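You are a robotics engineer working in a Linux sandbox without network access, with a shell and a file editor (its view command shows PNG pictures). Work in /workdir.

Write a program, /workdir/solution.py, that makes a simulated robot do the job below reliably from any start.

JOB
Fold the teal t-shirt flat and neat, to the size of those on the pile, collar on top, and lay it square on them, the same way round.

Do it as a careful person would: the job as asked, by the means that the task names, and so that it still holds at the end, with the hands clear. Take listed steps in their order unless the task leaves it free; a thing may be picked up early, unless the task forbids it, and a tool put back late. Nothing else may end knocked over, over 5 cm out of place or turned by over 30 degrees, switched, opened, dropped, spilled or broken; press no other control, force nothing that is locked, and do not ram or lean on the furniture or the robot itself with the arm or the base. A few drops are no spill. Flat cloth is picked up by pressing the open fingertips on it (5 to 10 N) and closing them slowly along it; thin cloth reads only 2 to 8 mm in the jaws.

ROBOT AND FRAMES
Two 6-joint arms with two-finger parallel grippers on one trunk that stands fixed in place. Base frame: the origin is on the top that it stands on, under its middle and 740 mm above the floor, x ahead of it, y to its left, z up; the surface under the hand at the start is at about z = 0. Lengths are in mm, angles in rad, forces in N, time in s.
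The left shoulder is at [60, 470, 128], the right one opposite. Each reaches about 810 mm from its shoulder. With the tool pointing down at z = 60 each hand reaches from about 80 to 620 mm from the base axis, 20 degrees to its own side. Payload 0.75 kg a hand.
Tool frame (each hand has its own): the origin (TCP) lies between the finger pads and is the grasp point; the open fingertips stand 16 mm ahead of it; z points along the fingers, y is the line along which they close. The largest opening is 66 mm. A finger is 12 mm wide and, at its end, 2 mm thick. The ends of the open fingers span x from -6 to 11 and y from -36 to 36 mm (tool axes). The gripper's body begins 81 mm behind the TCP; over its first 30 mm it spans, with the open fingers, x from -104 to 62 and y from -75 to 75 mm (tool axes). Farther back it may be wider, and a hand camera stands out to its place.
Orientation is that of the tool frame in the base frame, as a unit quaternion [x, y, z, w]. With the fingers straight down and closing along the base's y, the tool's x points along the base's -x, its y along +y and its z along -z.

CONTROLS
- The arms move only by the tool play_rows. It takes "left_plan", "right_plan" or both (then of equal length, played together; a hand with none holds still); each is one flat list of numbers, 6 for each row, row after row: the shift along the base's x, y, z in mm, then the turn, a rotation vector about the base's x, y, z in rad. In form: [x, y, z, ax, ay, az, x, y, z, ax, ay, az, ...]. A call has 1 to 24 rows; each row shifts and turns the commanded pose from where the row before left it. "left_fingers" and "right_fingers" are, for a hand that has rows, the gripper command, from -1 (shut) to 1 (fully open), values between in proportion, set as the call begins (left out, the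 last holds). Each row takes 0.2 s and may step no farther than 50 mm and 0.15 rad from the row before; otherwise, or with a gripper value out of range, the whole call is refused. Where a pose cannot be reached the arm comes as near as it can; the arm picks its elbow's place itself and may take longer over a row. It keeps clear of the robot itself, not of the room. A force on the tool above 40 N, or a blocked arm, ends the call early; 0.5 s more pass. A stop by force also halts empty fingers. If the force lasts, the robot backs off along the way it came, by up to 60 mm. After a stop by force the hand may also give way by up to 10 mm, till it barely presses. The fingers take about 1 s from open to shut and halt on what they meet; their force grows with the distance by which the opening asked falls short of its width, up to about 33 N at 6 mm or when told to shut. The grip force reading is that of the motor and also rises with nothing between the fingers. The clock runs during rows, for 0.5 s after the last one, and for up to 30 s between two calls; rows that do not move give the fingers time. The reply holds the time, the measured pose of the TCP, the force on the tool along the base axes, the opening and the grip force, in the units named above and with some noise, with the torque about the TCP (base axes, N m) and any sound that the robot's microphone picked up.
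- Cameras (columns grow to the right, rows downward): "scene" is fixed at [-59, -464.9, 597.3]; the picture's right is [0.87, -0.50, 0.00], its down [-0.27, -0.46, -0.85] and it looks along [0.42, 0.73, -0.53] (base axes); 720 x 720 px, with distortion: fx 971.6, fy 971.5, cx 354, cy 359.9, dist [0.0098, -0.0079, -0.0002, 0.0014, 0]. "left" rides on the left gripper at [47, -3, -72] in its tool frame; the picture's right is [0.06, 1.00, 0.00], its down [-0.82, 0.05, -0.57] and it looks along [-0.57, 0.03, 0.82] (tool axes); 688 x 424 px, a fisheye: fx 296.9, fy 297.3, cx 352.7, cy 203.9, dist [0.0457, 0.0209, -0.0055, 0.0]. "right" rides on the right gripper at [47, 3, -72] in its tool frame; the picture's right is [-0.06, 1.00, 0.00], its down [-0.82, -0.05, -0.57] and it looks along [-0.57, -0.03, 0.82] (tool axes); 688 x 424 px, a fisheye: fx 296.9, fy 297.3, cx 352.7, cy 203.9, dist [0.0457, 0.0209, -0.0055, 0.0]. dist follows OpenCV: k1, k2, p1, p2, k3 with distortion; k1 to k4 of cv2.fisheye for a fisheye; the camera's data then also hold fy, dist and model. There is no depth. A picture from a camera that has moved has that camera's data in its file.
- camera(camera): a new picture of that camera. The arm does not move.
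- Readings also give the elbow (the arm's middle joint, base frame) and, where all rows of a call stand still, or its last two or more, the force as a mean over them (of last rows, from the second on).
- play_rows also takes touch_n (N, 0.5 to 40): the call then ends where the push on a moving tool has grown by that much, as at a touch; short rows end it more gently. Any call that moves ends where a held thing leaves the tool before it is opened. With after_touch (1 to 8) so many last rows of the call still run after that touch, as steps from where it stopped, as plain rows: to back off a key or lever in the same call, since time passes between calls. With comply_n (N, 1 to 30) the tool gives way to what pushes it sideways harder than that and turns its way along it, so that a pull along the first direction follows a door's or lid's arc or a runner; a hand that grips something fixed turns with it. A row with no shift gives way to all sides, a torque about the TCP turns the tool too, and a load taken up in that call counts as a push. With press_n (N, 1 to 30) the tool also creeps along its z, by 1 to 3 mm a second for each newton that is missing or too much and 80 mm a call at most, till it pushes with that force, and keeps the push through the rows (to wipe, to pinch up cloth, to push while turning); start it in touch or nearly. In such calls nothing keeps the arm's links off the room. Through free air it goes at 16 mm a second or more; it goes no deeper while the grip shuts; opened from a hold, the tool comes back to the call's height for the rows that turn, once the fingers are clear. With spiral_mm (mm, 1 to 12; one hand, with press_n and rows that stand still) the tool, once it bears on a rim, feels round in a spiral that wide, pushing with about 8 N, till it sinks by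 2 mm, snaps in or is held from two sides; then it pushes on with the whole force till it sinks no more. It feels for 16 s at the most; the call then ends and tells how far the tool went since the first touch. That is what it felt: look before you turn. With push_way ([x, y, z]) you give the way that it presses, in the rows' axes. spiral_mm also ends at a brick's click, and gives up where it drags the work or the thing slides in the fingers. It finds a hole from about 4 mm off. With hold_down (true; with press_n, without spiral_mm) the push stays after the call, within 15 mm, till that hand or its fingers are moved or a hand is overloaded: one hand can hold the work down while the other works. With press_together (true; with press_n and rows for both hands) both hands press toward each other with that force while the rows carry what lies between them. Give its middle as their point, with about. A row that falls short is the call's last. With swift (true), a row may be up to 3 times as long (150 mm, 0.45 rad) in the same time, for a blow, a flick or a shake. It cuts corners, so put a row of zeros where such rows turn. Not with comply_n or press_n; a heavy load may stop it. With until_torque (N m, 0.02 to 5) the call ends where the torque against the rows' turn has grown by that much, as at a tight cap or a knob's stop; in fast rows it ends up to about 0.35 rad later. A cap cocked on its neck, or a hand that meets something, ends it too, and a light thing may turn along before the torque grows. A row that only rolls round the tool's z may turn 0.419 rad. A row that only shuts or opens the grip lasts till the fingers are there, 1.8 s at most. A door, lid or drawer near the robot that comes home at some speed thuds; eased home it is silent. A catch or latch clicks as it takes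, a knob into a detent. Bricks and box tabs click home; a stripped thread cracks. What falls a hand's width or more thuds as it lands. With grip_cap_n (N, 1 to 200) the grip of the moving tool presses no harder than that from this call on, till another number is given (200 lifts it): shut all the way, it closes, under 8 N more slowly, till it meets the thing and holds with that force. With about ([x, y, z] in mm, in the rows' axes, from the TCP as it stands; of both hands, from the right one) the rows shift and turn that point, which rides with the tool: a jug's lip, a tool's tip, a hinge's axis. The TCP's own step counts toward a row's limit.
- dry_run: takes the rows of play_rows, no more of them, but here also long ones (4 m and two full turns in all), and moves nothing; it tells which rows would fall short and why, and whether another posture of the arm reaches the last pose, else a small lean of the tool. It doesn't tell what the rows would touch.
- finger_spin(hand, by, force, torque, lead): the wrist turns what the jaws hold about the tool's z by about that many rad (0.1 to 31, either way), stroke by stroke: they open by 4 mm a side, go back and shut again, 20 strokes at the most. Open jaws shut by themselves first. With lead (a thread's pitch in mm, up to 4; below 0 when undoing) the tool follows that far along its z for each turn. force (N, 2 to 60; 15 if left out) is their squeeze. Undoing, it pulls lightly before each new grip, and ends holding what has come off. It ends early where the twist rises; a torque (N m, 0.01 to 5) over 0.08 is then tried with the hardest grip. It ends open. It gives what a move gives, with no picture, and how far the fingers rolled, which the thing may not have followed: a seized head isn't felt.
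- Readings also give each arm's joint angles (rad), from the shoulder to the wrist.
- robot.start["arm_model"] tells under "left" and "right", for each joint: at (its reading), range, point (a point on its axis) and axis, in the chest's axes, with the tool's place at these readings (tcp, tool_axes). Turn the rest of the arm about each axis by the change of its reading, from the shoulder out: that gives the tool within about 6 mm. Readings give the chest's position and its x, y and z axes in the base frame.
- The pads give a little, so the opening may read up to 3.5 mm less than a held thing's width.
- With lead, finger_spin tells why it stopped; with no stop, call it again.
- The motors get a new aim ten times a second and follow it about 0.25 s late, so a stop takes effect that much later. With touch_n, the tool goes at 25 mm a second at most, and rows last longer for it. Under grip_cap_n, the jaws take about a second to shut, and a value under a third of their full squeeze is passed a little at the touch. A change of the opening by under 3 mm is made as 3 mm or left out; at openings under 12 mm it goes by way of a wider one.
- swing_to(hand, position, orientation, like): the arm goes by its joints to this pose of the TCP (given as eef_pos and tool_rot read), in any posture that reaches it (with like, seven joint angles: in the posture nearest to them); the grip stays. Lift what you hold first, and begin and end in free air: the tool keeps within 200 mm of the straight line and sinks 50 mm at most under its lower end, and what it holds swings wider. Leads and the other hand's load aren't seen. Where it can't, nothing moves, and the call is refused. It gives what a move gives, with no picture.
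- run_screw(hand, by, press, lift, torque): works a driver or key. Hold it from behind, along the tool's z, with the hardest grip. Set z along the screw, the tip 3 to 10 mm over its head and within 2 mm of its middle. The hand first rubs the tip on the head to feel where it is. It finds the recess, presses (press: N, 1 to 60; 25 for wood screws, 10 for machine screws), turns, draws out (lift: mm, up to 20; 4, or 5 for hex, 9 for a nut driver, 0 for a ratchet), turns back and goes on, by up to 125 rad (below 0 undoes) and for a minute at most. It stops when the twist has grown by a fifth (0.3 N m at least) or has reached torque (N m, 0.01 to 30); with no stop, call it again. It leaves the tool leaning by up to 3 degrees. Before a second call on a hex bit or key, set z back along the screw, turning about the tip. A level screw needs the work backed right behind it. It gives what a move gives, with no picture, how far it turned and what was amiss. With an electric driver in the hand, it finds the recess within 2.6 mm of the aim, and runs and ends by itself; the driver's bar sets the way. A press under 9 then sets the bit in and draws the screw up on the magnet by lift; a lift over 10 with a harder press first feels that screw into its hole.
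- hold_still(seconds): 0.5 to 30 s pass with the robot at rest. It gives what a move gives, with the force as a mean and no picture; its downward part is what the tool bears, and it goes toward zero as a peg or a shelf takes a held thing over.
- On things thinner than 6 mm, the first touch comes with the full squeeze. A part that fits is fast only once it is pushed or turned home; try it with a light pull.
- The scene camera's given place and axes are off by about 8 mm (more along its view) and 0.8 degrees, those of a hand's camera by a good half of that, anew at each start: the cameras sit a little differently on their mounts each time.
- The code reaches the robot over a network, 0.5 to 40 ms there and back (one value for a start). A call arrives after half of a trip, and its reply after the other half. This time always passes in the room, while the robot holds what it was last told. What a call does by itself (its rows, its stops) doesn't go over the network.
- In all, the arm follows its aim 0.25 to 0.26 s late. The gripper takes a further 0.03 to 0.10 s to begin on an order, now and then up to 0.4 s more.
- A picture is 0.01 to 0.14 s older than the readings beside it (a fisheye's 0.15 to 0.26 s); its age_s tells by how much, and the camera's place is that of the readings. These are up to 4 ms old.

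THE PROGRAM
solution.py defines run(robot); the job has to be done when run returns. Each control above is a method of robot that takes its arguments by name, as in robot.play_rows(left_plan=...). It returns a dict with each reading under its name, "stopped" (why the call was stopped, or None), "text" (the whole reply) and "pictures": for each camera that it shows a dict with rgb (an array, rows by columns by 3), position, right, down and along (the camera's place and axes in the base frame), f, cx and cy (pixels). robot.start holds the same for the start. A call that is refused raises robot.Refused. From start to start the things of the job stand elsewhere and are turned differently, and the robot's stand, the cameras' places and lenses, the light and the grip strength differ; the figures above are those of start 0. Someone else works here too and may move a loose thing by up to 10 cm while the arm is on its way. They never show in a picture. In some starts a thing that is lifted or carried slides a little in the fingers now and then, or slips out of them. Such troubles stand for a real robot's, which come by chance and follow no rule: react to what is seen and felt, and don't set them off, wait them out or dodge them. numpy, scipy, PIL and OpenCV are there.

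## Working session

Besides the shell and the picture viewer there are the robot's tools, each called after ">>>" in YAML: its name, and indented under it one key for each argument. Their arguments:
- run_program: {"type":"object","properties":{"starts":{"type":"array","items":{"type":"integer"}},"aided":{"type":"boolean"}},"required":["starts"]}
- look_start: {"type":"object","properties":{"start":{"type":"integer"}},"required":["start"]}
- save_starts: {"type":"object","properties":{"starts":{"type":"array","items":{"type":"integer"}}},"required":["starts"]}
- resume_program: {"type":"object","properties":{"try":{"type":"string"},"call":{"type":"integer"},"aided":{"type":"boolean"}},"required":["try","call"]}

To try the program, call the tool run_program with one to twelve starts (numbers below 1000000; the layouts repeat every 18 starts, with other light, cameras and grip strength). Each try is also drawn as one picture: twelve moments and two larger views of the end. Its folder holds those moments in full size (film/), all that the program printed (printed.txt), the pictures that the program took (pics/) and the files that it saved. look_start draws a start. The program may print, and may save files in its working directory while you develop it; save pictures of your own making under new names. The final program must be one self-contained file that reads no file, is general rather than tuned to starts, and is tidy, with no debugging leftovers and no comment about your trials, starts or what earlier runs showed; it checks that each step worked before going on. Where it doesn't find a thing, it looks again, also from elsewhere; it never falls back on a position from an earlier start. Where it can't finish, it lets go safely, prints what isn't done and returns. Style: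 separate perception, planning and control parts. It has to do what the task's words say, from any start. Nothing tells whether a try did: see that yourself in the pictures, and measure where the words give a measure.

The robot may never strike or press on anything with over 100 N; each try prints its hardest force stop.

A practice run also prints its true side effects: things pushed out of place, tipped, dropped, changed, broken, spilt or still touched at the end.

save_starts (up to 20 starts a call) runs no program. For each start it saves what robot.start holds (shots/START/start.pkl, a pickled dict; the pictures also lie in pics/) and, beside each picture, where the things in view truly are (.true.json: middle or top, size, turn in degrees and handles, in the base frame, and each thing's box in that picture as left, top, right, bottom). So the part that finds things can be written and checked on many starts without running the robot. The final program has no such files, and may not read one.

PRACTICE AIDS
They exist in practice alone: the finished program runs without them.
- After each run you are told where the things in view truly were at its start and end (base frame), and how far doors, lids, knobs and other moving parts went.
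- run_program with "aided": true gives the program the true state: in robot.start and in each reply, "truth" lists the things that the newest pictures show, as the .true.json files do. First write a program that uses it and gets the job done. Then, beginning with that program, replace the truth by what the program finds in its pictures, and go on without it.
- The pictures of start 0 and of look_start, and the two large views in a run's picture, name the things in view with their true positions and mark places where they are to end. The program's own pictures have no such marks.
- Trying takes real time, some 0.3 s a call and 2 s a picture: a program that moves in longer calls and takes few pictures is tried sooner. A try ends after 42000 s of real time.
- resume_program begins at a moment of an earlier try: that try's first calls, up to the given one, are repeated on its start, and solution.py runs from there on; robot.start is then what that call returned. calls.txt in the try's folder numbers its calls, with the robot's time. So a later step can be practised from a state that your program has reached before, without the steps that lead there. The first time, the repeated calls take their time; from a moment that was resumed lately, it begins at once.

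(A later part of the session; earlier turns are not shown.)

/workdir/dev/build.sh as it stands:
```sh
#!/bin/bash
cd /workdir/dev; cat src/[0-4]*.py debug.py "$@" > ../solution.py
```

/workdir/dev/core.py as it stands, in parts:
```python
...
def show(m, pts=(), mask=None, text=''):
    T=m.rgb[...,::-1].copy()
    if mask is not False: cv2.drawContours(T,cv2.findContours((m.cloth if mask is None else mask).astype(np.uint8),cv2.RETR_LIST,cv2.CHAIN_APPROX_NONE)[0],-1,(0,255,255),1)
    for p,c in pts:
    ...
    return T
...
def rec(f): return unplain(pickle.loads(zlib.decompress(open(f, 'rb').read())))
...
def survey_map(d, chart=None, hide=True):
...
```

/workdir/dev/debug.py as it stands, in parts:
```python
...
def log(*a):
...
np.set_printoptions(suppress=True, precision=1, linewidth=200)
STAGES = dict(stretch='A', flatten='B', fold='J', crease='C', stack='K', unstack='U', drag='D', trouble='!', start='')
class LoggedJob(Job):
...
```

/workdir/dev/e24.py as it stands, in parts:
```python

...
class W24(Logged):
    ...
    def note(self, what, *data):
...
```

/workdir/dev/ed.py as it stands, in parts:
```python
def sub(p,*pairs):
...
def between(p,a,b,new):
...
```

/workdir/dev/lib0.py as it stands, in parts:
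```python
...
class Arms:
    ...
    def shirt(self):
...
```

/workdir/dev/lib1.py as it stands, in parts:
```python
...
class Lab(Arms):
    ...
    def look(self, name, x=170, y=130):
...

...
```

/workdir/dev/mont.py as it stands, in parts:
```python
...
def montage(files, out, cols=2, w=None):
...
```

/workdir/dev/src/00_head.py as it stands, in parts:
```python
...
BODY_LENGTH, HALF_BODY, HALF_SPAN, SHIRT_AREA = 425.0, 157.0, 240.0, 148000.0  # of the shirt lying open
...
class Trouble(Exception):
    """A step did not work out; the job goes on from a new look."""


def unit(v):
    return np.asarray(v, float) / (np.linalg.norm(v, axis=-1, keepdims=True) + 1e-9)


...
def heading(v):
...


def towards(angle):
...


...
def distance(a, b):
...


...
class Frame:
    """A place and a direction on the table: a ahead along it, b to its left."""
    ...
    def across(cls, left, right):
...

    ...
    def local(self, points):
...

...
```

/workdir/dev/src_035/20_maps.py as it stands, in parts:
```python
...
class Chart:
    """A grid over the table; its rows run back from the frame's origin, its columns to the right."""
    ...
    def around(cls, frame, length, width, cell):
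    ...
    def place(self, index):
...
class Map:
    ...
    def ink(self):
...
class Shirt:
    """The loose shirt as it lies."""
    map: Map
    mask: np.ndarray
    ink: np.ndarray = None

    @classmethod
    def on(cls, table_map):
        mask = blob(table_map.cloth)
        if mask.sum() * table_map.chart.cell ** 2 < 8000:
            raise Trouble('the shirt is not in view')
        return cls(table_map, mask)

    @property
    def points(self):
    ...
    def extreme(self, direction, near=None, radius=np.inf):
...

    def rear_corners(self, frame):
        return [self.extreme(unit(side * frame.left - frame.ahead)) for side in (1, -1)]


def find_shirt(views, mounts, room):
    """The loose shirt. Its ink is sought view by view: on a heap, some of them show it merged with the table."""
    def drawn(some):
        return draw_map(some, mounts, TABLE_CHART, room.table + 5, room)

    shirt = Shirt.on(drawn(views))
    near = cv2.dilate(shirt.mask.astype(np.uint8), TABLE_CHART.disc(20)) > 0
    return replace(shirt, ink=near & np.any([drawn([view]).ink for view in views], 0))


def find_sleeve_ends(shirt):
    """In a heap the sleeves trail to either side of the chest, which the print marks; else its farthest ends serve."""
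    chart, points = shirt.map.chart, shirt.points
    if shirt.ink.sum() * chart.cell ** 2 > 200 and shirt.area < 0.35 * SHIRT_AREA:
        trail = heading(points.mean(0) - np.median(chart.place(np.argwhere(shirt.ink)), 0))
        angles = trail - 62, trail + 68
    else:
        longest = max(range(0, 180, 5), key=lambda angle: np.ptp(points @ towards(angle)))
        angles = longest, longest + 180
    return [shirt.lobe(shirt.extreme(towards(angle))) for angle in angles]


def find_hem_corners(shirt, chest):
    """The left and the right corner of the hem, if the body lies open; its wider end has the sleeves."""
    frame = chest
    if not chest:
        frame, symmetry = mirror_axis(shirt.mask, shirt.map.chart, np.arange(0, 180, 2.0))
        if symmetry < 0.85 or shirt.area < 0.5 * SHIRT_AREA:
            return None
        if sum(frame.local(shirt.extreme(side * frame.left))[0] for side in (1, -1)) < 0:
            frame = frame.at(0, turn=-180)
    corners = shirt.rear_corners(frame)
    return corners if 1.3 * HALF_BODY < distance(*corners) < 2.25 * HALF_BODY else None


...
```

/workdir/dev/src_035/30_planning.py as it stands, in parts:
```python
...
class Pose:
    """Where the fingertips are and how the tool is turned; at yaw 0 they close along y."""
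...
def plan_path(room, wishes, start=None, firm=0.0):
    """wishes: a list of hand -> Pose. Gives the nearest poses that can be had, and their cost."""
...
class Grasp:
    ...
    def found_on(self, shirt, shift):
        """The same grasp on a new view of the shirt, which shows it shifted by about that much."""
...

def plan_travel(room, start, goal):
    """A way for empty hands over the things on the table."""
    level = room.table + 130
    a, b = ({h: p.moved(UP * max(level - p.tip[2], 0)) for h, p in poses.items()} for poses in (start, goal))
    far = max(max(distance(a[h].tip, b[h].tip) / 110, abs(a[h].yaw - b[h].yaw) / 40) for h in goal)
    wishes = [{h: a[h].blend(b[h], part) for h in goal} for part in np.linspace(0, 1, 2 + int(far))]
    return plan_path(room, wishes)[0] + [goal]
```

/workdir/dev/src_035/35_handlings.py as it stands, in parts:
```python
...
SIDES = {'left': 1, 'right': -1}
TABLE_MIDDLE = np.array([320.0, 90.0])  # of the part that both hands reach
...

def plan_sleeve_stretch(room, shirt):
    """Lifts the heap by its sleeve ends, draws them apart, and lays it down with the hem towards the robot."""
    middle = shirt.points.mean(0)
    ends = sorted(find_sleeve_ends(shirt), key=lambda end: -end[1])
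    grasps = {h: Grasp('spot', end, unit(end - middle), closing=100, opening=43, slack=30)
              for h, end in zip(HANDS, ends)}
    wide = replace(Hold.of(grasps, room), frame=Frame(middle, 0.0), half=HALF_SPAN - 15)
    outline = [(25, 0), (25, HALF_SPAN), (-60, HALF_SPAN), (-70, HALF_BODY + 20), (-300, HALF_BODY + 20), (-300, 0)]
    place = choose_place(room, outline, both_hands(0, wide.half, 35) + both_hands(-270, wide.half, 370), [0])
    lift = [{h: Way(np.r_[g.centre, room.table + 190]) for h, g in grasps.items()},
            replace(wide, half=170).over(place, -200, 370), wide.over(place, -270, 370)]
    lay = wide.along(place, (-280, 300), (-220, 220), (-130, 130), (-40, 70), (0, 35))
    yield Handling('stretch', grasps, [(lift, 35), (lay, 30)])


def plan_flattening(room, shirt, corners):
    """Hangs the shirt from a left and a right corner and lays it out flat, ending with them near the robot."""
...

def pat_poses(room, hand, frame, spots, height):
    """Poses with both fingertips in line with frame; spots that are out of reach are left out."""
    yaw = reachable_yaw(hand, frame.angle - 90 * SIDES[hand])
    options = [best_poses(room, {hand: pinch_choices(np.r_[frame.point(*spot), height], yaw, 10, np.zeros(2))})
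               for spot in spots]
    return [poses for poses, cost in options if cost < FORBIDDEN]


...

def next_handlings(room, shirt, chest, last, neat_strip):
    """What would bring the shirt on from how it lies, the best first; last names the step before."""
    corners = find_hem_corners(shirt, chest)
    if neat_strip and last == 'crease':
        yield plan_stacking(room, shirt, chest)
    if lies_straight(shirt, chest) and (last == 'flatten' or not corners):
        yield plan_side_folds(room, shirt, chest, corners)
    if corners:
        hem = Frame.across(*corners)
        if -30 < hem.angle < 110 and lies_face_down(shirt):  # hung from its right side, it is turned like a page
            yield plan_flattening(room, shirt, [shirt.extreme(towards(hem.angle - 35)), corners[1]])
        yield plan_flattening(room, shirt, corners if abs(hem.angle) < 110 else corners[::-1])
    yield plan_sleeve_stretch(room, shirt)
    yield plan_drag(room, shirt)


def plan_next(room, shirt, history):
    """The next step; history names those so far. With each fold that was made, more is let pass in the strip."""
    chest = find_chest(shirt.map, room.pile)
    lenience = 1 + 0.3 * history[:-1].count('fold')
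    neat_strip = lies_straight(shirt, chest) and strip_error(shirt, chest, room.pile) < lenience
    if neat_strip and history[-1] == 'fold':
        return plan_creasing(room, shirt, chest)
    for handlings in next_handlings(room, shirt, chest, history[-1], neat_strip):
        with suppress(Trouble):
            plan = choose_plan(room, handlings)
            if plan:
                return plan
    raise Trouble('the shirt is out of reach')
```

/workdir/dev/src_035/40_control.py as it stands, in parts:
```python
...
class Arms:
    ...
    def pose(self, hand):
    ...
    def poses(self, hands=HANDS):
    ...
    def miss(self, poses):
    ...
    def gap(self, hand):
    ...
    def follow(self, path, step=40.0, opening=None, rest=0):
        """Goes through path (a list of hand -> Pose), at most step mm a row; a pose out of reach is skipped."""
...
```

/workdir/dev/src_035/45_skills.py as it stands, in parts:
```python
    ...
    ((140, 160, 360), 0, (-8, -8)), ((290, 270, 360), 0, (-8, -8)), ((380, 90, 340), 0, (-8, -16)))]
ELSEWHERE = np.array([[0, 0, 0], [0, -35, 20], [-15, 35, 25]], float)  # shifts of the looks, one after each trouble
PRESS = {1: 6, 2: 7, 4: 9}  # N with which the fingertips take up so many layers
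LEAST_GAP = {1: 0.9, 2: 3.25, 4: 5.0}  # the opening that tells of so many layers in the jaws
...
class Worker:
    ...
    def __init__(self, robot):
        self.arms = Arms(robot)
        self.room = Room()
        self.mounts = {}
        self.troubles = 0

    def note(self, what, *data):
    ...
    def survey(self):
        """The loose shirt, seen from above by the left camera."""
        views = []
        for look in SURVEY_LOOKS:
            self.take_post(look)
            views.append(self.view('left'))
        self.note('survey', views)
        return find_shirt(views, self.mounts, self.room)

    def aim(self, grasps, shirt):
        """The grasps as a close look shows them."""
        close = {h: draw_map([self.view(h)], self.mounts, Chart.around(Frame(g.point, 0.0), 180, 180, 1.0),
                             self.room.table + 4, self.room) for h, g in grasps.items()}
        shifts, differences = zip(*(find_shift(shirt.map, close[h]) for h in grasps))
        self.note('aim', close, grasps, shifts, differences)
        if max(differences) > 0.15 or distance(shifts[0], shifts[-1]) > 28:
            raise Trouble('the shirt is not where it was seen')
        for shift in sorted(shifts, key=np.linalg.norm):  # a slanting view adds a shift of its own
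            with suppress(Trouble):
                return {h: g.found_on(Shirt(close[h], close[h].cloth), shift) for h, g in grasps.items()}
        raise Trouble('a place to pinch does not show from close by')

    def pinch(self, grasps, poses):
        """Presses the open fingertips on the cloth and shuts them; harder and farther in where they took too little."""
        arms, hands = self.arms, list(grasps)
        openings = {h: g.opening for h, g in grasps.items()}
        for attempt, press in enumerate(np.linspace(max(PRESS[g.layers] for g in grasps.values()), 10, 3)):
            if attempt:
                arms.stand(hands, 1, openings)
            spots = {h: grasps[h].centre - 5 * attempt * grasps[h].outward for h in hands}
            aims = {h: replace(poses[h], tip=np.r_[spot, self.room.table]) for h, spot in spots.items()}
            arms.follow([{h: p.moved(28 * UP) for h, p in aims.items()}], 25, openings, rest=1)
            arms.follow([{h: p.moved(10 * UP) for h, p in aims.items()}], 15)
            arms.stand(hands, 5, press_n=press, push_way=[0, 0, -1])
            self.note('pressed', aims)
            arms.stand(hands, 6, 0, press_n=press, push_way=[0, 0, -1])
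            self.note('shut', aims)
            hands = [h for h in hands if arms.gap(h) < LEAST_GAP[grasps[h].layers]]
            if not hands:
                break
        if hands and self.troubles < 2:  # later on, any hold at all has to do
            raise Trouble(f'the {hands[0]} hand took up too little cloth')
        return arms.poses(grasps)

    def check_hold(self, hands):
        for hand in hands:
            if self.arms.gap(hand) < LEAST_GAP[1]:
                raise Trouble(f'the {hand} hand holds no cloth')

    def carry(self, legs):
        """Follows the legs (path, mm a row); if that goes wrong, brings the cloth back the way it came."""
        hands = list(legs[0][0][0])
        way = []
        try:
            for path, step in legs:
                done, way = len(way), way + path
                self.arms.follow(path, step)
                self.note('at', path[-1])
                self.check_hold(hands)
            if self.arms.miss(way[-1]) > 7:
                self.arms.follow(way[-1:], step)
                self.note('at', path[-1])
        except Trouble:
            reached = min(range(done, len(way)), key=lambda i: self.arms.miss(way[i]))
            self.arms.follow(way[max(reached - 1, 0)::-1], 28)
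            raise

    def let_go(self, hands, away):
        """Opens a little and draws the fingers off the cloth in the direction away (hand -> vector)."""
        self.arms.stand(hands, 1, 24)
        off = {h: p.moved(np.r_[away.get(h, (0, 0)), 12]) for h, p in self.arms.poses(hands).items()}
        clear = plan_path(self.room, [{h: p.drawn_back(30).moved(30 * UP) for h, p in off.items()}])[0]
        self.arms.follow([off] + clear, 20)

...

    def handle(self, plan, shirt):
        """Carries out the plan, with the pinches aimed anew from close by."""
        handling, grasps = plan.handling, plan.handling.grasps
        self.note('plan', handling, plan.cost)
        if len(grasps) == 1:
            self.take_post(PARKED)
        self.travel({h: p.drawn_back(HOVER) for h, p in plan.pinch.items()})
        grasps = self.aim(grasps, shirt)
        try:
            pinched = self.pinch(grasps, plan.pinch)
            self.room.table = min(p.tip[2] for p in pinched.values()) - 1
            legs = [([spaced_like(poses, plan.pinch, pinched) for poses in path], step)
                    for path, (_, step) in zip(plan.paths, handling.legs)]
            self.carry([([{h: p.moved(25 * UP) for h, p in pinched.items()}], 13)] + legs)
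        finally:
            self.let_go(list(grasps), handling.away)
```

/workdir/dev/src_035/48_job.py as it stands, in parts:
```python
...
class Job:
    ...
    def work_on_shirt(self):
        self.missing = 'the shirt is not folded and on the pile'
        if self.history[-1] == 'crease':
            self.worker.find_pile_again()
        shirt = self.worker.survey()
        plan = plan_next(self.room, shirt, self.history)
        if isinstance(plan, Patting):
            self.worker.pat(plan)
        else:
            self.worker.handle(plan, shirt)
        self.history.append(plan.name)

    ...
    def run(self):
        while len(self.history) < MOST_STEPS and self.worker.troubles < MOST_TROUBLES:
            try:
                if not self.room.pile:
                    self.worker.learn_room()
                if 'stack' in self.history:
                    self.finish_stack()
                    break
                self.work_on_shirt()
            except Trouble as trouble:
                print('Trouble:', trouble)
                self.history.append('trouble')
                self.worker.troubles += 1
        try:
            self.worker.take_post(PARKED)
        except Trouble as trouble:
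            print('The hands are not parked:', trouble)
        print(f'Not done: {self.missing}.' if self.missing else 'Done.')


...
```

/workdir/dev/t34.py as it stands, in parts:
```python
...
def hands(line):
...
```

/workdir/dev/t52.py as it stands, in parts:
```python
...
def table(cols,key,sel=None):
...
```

```bash
cd /workdir/dev; cp -r src src_036; python3 - <<'E'
from ed import sub, between
sub('src/20_maps.py',
 ("    ink: np.ndarray = None\n", "    ink: np.ndarray = None\n    unmoved: bool = False  # since it was last looked for\n"),
 ("""    def rear_corners(self, frame):""", """    def ends(self):
        points = self.points
        longest = towards(max(range(0, 180, 5), key=lambda angle: np.ptp(points @ towards(angle))))
        return [self.extreme(longest), self.extreme(-longest)]

    def rear_corners(self, frame):"""),
 ("def find_shirt(views, mounts, room):", "def find_shirt(views, mounts, room, before=None):"),
 ("""    return replace(shirt, ink=near & np.any([drawn([view]).ink for view in views], 0))""",
  """    unmoved = bool(before) and (shirt.mask != before.mask).sum() < 0.2 * shirt.mask.sum()
    return replace(shirt, ink=near & np.any([drawn([view]).ink for view in views], 0), unmoved=unmoved)"""))
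between('src/20_maps.py', "def find_sleeve_ends", "def find_hem_corners", '''def find_sleeve_ends(shirt):
    """In a heap as it is tossed down, the sleeves trail to either side of the chest, which the print marks."""
    chart = shirt.map.chart
    if shirt.ink.sum() * chart.cell ** 2 < 200 or shirt.area > 0.35 * SHIRT_AREA:
        return None
    trail = heading(shirt.points.mean(0) - np.median(chart.place(np.argwhere(shirt.ink)), 0))
    return [shirt.extreme(towards(trail + turn)) for turn in (-62, 68)]


def find_neighbouring_corners(shirt):
    """On cloth that lies doubled: the corner that stands off the line between its ends, and the end next to it."""
    ends = shirt.ends()
    line = Frame.across(*ends)
    apex = max((shirt.extreme(way * line.ahead) for way in (1, -1)), key=lambda corner: abs(line.local(corner)[0]))
    end = min(ends, key=lambda end: abs(distance(end, apex) - 2 * HALF_BODY))
    return sorted([apex, end], key=lambda corner: -corner @ towards(70))


''')
sub('src/35_handlings.py',
 ('''def plan_sleeve_stretch(room, shirt):
    """Lifts the heap by its sleeve ends, draws them apart, and lays it down with the hem towards the robot."""
    middle = shirt.points.mean(0)
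    ends = sorted(find_sleeve_ends(shirt), key=lambda end: -end[1])
''', '''def plan_stretch(room, shirt, ends, span):
    """Lifts the heap by two ends, draws them that far apart, and lays it down with the rest towards the robot."""
    middle = shirt.points.mean(0)
    ends = sorted(map(shirt.lobe, ends), key=lambda end: -end[1])
'''),
 ("half=HALF_SPAN - 15)", "half=min(span / 2, HALF_SPAN) - 15)"),
 ('''def pat_poses(''', '''def plan_trailing(room, poses, hand):
    """The path on which hand lays the shirt across the table, while the other hand, which lost it, stands aside."""
    aside = {h: Pose(np.array([330.0, 420 * side, 300]), poses[h].yaw) for h, side in SIDES.items()}
    tips = [np.r_[TABLE_MIDDLE + (100, SIDES[hand] * out - 30), room.table + height]
            for out, height in ((-150, 400), (40, 170), (240, 25))]
    path = plan_path(room, [{**aside, hand: replace(aside[hand], tip=tip)} for tip in tips])[0]
    return plan_travel(room, poses, path[0], height=280) + path[1:]


def pat_poses('''),
 ('''def next_handlings(room, shirt, chest, last, neat_strip):
    """What would bring the shirt on from how it lies, the best first; last names the step before."""
    corners = find_hem_corners(shirt, chest)
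''', '''def next_handlings(room, shirt, chest, history, neat_strip):
    """What would bring the shirt on from how it lies, the best first."""
    corners, sleeves, last = find_hem_corners(shirt, chest), find_sleeve_ends(shirt), history[-1]
'''),
 ('''    yield plan_sleeve_stretch(room, shirt)
''', '''    if sleeves and set(history) <= {'start', 'trouble'}:
        yield plan_stretch(room, shirt, sleeves, 2 * HALF_SPAN)
    if last in ('stretch', 'flatten') and shirt.area > 0.4 * SHIRT_AREA:
        yield plan_flattening(room, shirt, find_neighbouring_corners(shirt))
    yield plan_stretch(room, shirt, shirt.ends(), distance(*shirt.ends()) + 50)
'''),
 ("next_handlings(room, shirt, chest, history[-1], neat_strip)", "next_handlings(room, shirt, chest, history, neat_strip)"))
sub('src/30_planning.py',
 ('''def plan_travel(room, start, goal):
    """A way for empty hands over the things on the table."""
    level = room.table + 130
''', '''def plan_travel(room, start, goal, height=130.0):
    """A way for the hands over the things on the table."""
    level = room.table + height
'''))
sub('src/00_head.py', ('''    """A step did not work out; the job goes on from a new look."""
''', '''    """A step did not work out; the job goes on from a new look."""


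class Slip(Trouble):
    """The shirt has left a hand in the air."""
'''))
sub('src/48_job.py', ("self.history.append('trouble')", "self.history.append('slip' if isinstance(trouble, Slip) else 'trouble')"))
sub('src/45_skills.py',
 ("[[0, 0, 0], [0, -35, 20], [-15, 35, 25]]", "[[0, 0, 0], [0, 30, 20], [-10, -15, 35]]"),
 ("        self.troubles = 0\n", "        self.shirt = None\n        self.troubles = 0\n"),
 ("        return find_shirt(views, self.mounts, self.room)\n", "        self.shirt = find_shirt(views, self.mounts, self.room, self.shirt)\n        return self.shirt\n"))
between('src/45_skills.py', "        if max(differences) > 0.15", "    def pinch(", '''        if max(differences) < 0.15 and distance(shifts[0], shifts[-1]) < 28:
            for shift in sorted(shifts, key=np.linalg.norm):  # a slanting view adds a shift of its own
                with suppress(Trouble):
                    return {h: g.found_on(Shirt(close[h], close[h].cloth), shift) for h, g in grasps.items()}
        if not shirt.unmoved:
            raise Trouble('from close by, the shirt is not where it was seen')
        return grasps  # a second survey has borne them out; high cloth misleads the close look

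''')
between('src/45_skills.py', "    def check_hold(", "    def let_go(", '''    def check_hold(self, hands):
        """If the shirt has left one hand in the air, the other one lays it down."""
        holding = [h for h in hands if self.arms.gap(h) >= LEAST_GAP[1]]
        if holding == hands:
            return
        if self.arms.pose(hands[0]).tip[2] < self.room.table + 55:
            raise Trouble('a hand holds no cloth')
        if holding:
            self.arms.follow(plan_trailing(self.room, self.arms.poses(), holding[0]), 30)
        raise Slip('the shirt slipped out of a hand')

    def carry(self, legs):
        """Follows the legs (path, mm a row); if an arm is stopped, brings the cloth back the way it came."""
        way = []
        for path, step in legs:
            done, way = len(way), way + path
            try:
                self.arms.follow(path, step)
            except Trouble:
                reached = min(range(done, len(way)), key=lambda i: self.arms.miss(way[i]))
                self.arms.follow(way[max(reached - 1, 0)::-1], 28)
                raise
            self.note('at', path[-1])
            self.check_hold(list(path[-1]))
        if self.arms.miss(way[-1]) > 7:
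            self.arms.follow(way[-1:], legs[-1][1])

''')
sub('debug.py', ("trouble='!'", "trouble='!', slip='S'"))
E
sed -i 's/def aim(self, grasps, shirt)/def aim(self, grasps)/; s/find_shift(shirt.map/find_shift(self.shirt.map/; s/if not shirt.unmoved/if not self.shirt.unmoved/; s/def handle(self, plan, shirt)/def handle(self, plan)/; s/self.aim(grasps, shirt)/self.aim(grasps)/' src/45_skills.py; sed -i 's/self.worker.handle(plan, shirt)/self.worker.handle(plan)/' src/48_job.py
cat > t71.py <<'E'
# what the planner would do on recorded surveys after faults
exec(open('/workdir/dev/core.py').read())
run=sys.argv[1]; ims=[]
ch=Chart.around(Frame(np.array([320.0,40.0]),0.0),620,760,2)
for s in sys.argv[2:]:
    D=f'/workdir/runs/{run}_start{s}'; L=open(D+'/log.txt').read().split('FAULT')[0]; n=L.count(' survey '); before=None
    for k,f in enumerate(sorted(glob.glob(D+'/*survey.pkl'))):
        if k<n: continue
        d=rec(f); m=survey_map(d,ch,False); sh=before=find_shirt(d['data'][0],d['mounts'],d['room'],before)
        p=plan_next(d['room'],sh,['start','slip']+['stretch']*(k>n))
        im=show(m,[],False,f"{s} {k} {p.name} {p.cost:.0f} a{sh.area/SHIRT_AREA:.2f} {int(sh.unmoved)}")
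        for g,c in zip(p.handling.grasps.values(),((0,0,255),(255,0,0))):
            j=-ch.frame.local(g.centre)/ch.cell; cv2.circle(im,(int(j[1]),int(j[0])),6,c,2)
        ims.append(im)
montage(ims,'/workdir/tmp/m.jpg',5,320)
E
python3 t71.py 036 466419 546050 638029 693634 907584 978971 939510; ./build.sh e24.py; timeout 500 python3 fake2.py 9 | tail -5
```

```text
None
Done.
ABJCK
9 t 339.6 cpu 44
```

View /workdir/tmp/m.jpg

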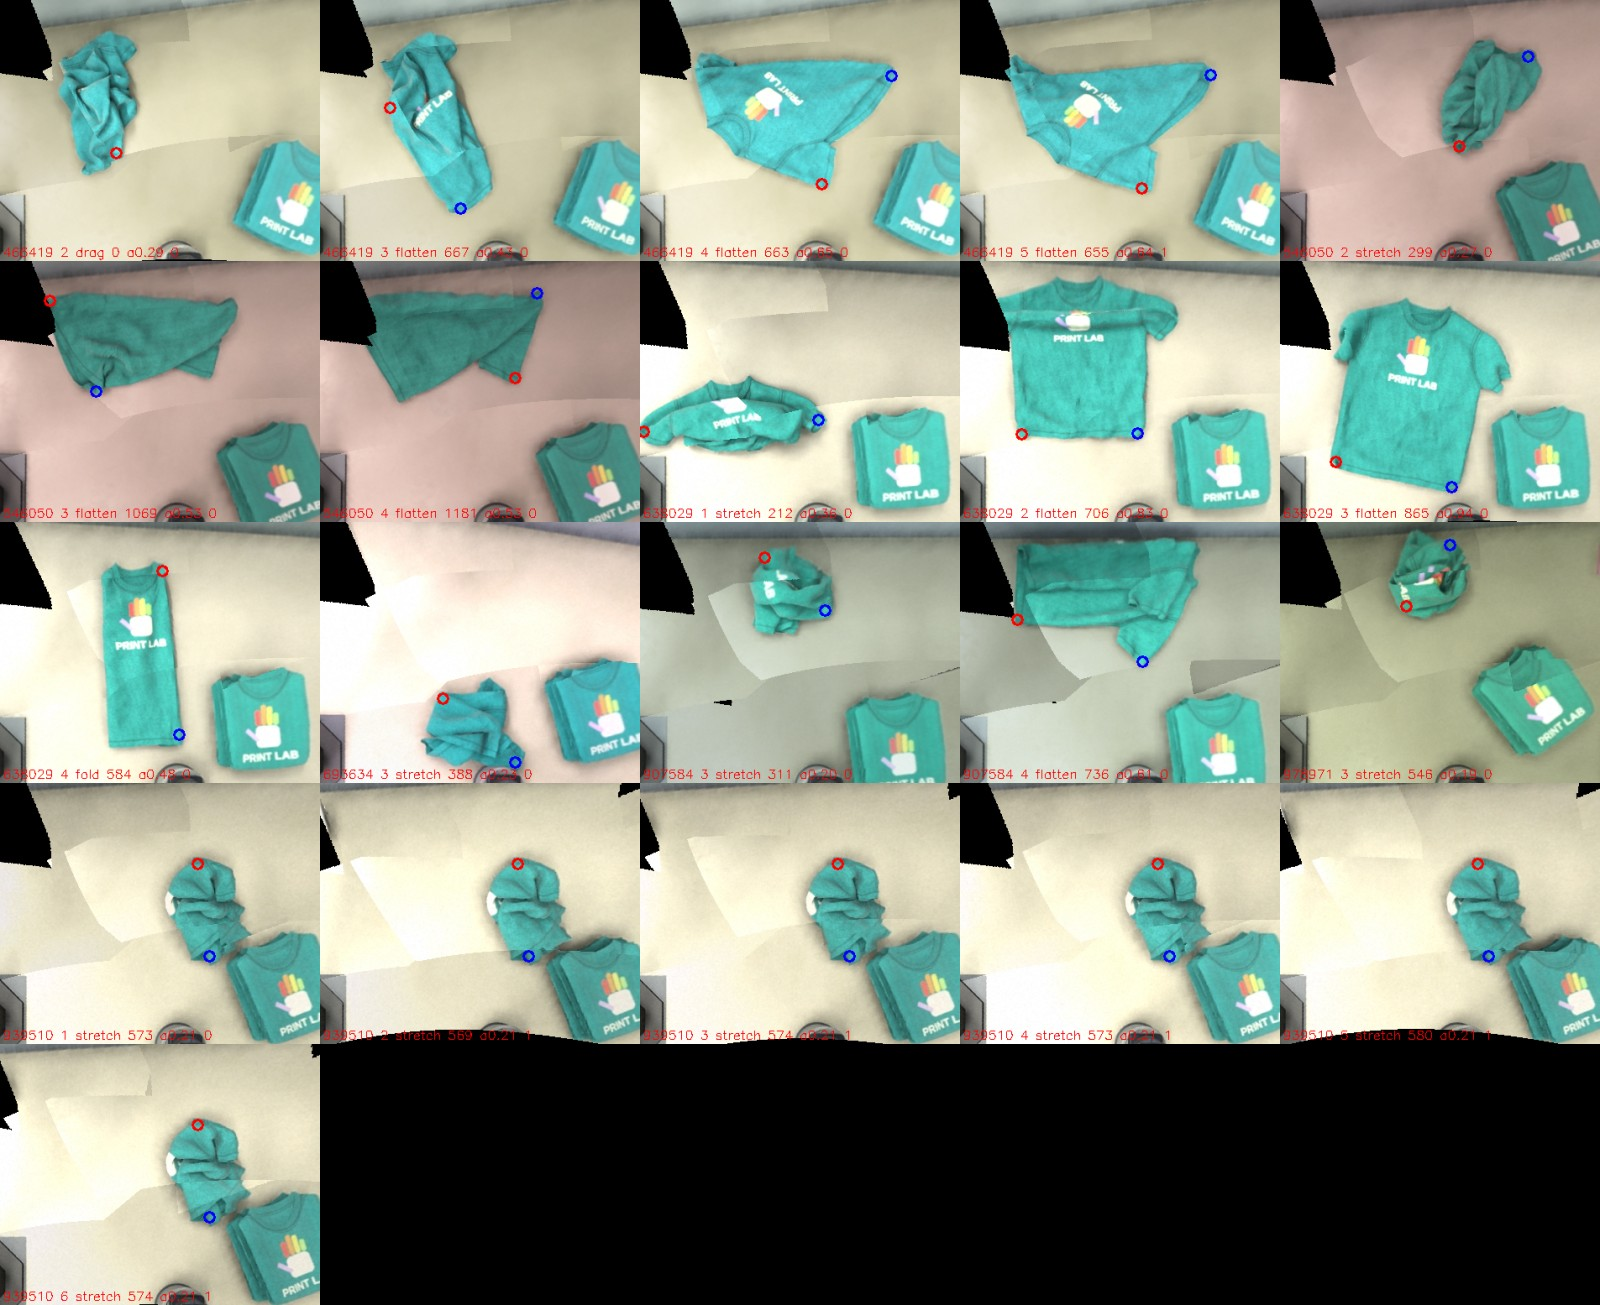

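```bash
cd /workdir/dev; ls; ls src; wc -l src/*
```

```text
ba.py
boxcal.py
build.sh
cal2.py
clean_030.py
clean_033.py
clean_035.py
core.py
debug.py
dist.py
e1.py
e10.py
e11.py
e12.py
e13.py
e14.py
e15.py
e16.py
e17.py
e18.py
e19.py
e2.py
e20.py
e21.py
e22.py
e23.py
e24.py
e25.py
e3.py
e4.py
e5.py
e8.py
e9.py
ed.py
ev.py
fake.py
fake2.py
grid.py
lib0.py
lib1.py
mk23.py
mkclean.py
mont.py
pick.py
src
src_009
src_011
src_012
src_013
src_015
src_016
src_017
src_018
src_019
src_030
src_032
src_033
src_035
src_036
states.py
t1.py
t10.py
t11.py
t12.py
t13.py
t14.py
t15.py
t16.py
t17.py
t2.py
t20.py
t21.py
t22.py
t23.py
t24.py
t25.py
t26.py
t27.py
t28.py
t29.py
t3.py
t30.py
t31.py
t32.py
t33.py
t34.py
t35.py
t36.py
t37.py
t38.py
t39.py
t4.py
t40.py
t41.py
t42.py
t43.py
t44.py
t45.py
t46.py
t47.py
t48.py
t49.py
t5.py
t50.py
t51.py
t52.py
t53.py
t54.py
t55.py
t56.py
t57.py
t58.py
t6.py
t60.py
t61.py
t62.py
t63.py
t64.py
t65.py
t66.py
t67.py
t68.py
t69.py
t7.py
t70.py
t71.py
t8.py
t9.py
truth015.txt
truth033.txt
truth035.txt
tv.py
00_head.py
05_arm.py
10_cameras.py
20_maps.py
30_planning.py
35_handlings.py
40_control.py
45_skills.py
48_job.py
  109 src/00_head.py
   46 src/05_arm.py
  153 src/10_cameras.py
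  351 src/20_maps.py
  235 src/30_planning.py
  288 src/35_handlings.py
  111 src/40_control.py
  189 src/45_skills.py
   65 src/48_job.py
 1547 total
```

```bash
cd /workdir/dev; cat src/48_job.py; cat e24.py
```

```text
# ---------------------------------------------------------------- the job

MOST_STEPS, MOST_TROUBLES = 24, 7
STACK_TOLERANCE = 25.0


class Job:
    """Looks how the shirt lies and does what that calls for, till it lies on the pile."""

    def __init__(self, worker):
        self.worker, self.room = worker, worker.room
        self.history = ['start']
        self.missing = 'the pile was not found'

    def work_on_shirt(self):
        self.missing = 'the shirt is not folded and on the pile'
        if self.history[-1] == 'crease':
            self.worker.find_pile_again()
        shirt = self.worker.survey()
        plan = plan_next(self.room, shirt, self.history)
        if isinstance(plan, Patting):
            self.worker.pat(plan)
        else:
            self.worker.handle(plan)
        self.history.append(plan.name)

    def look_at_stack(self):
        """Where the shirt lies on the pile, and how far it is off."""
        pile = self.room.pile
        top_map = self.worker.look_at_pile(pile, pile.top + FOLDED_HEIGHT)
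        chest = find_chest(top_map, pile)
        if not chest:
            raise Trouble('the print does not show on top of the pile')
        return chest, stacking_error(top_map, chest, pile)

    def finish_stack(self):
        self.missing = 'the shirt is on the pile, but not smoothed'
        self.worker.pat(plan_smoothing(self.room, self.look_at_stack()[0]))
        error = self.look_at_stack()[1]
        self.missing = f'the shirt is on the pile, but {error:.0f} mm off' if error > STACK_TOLERANCE else None

    def run(self):
        while len(self.history) < MOST_STEPS and self.worker.troubles < MOST_TROUBLES:
            try:
                if not self.room.pile:
                    self.worker.learn_room()
                if 'stack' in self.history:
                    self.finish_stack()
                    break
                self.work_on_shirt()
            except Trouble as trouble:
                print('Trouble:', trouble)
                self.history.append('slip' if isinstance(trouble, Slip) else 'trouble')
                self.worker.troubles += 1
        try:
            self.worker.take_post(PARKED)
        except Trouble as trouble:
            print('The hands are not parked:', trouble)
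        print(f'Not done: {self.missing}.' if self.missing else 'Done.')


def run(robot):
    Job(Worker(robot)).run()

MOST_STEPS = 16
FAULTS = {0: ('A', 2, ['left']), 1: ('A', 2, ['left', 'right']), 2: ('B', 2, ['left']), 3: ('B', 2, ['right']),
          4: ('J', 2, ['left']), 5: ('J', 2, ['right']), 6: ('J', 4, ['right']), 7: ('K', 1, ['left']),
          8: ('K', 2, ['right']), 11: ('K', 3, ['left']), 12: ('K', 5, ['right']), 14: ('K', 2, ['left', 'right'])}
class W24(Logged):
    fault = None
    def note(self, what, *data):
        super().note(what, *data)
        if what == 'at' and self.fault and self.fault[:2] == (self.stage, self.legs):
            hands, self.fault = self.fault[2], None
            self.arms.stand(hands, 3, 30); self.arms.stand(hands, 2, 0)
            log('FAULT', [self.arms.gap(h) for h in HANDS])
def run(robot):
    W = W24(robot)
    n = LAYOUT[min(LAYOUT, key=lambda q: distance(q, W.own()['centre'][:2]))] if W.own() else 0
    W.fault = FAULTS.get(n); print(W.fault)
    job = LoggedJob(W)
    job.run()
    print(''.join(STAGES[d] for d in job.history))
```

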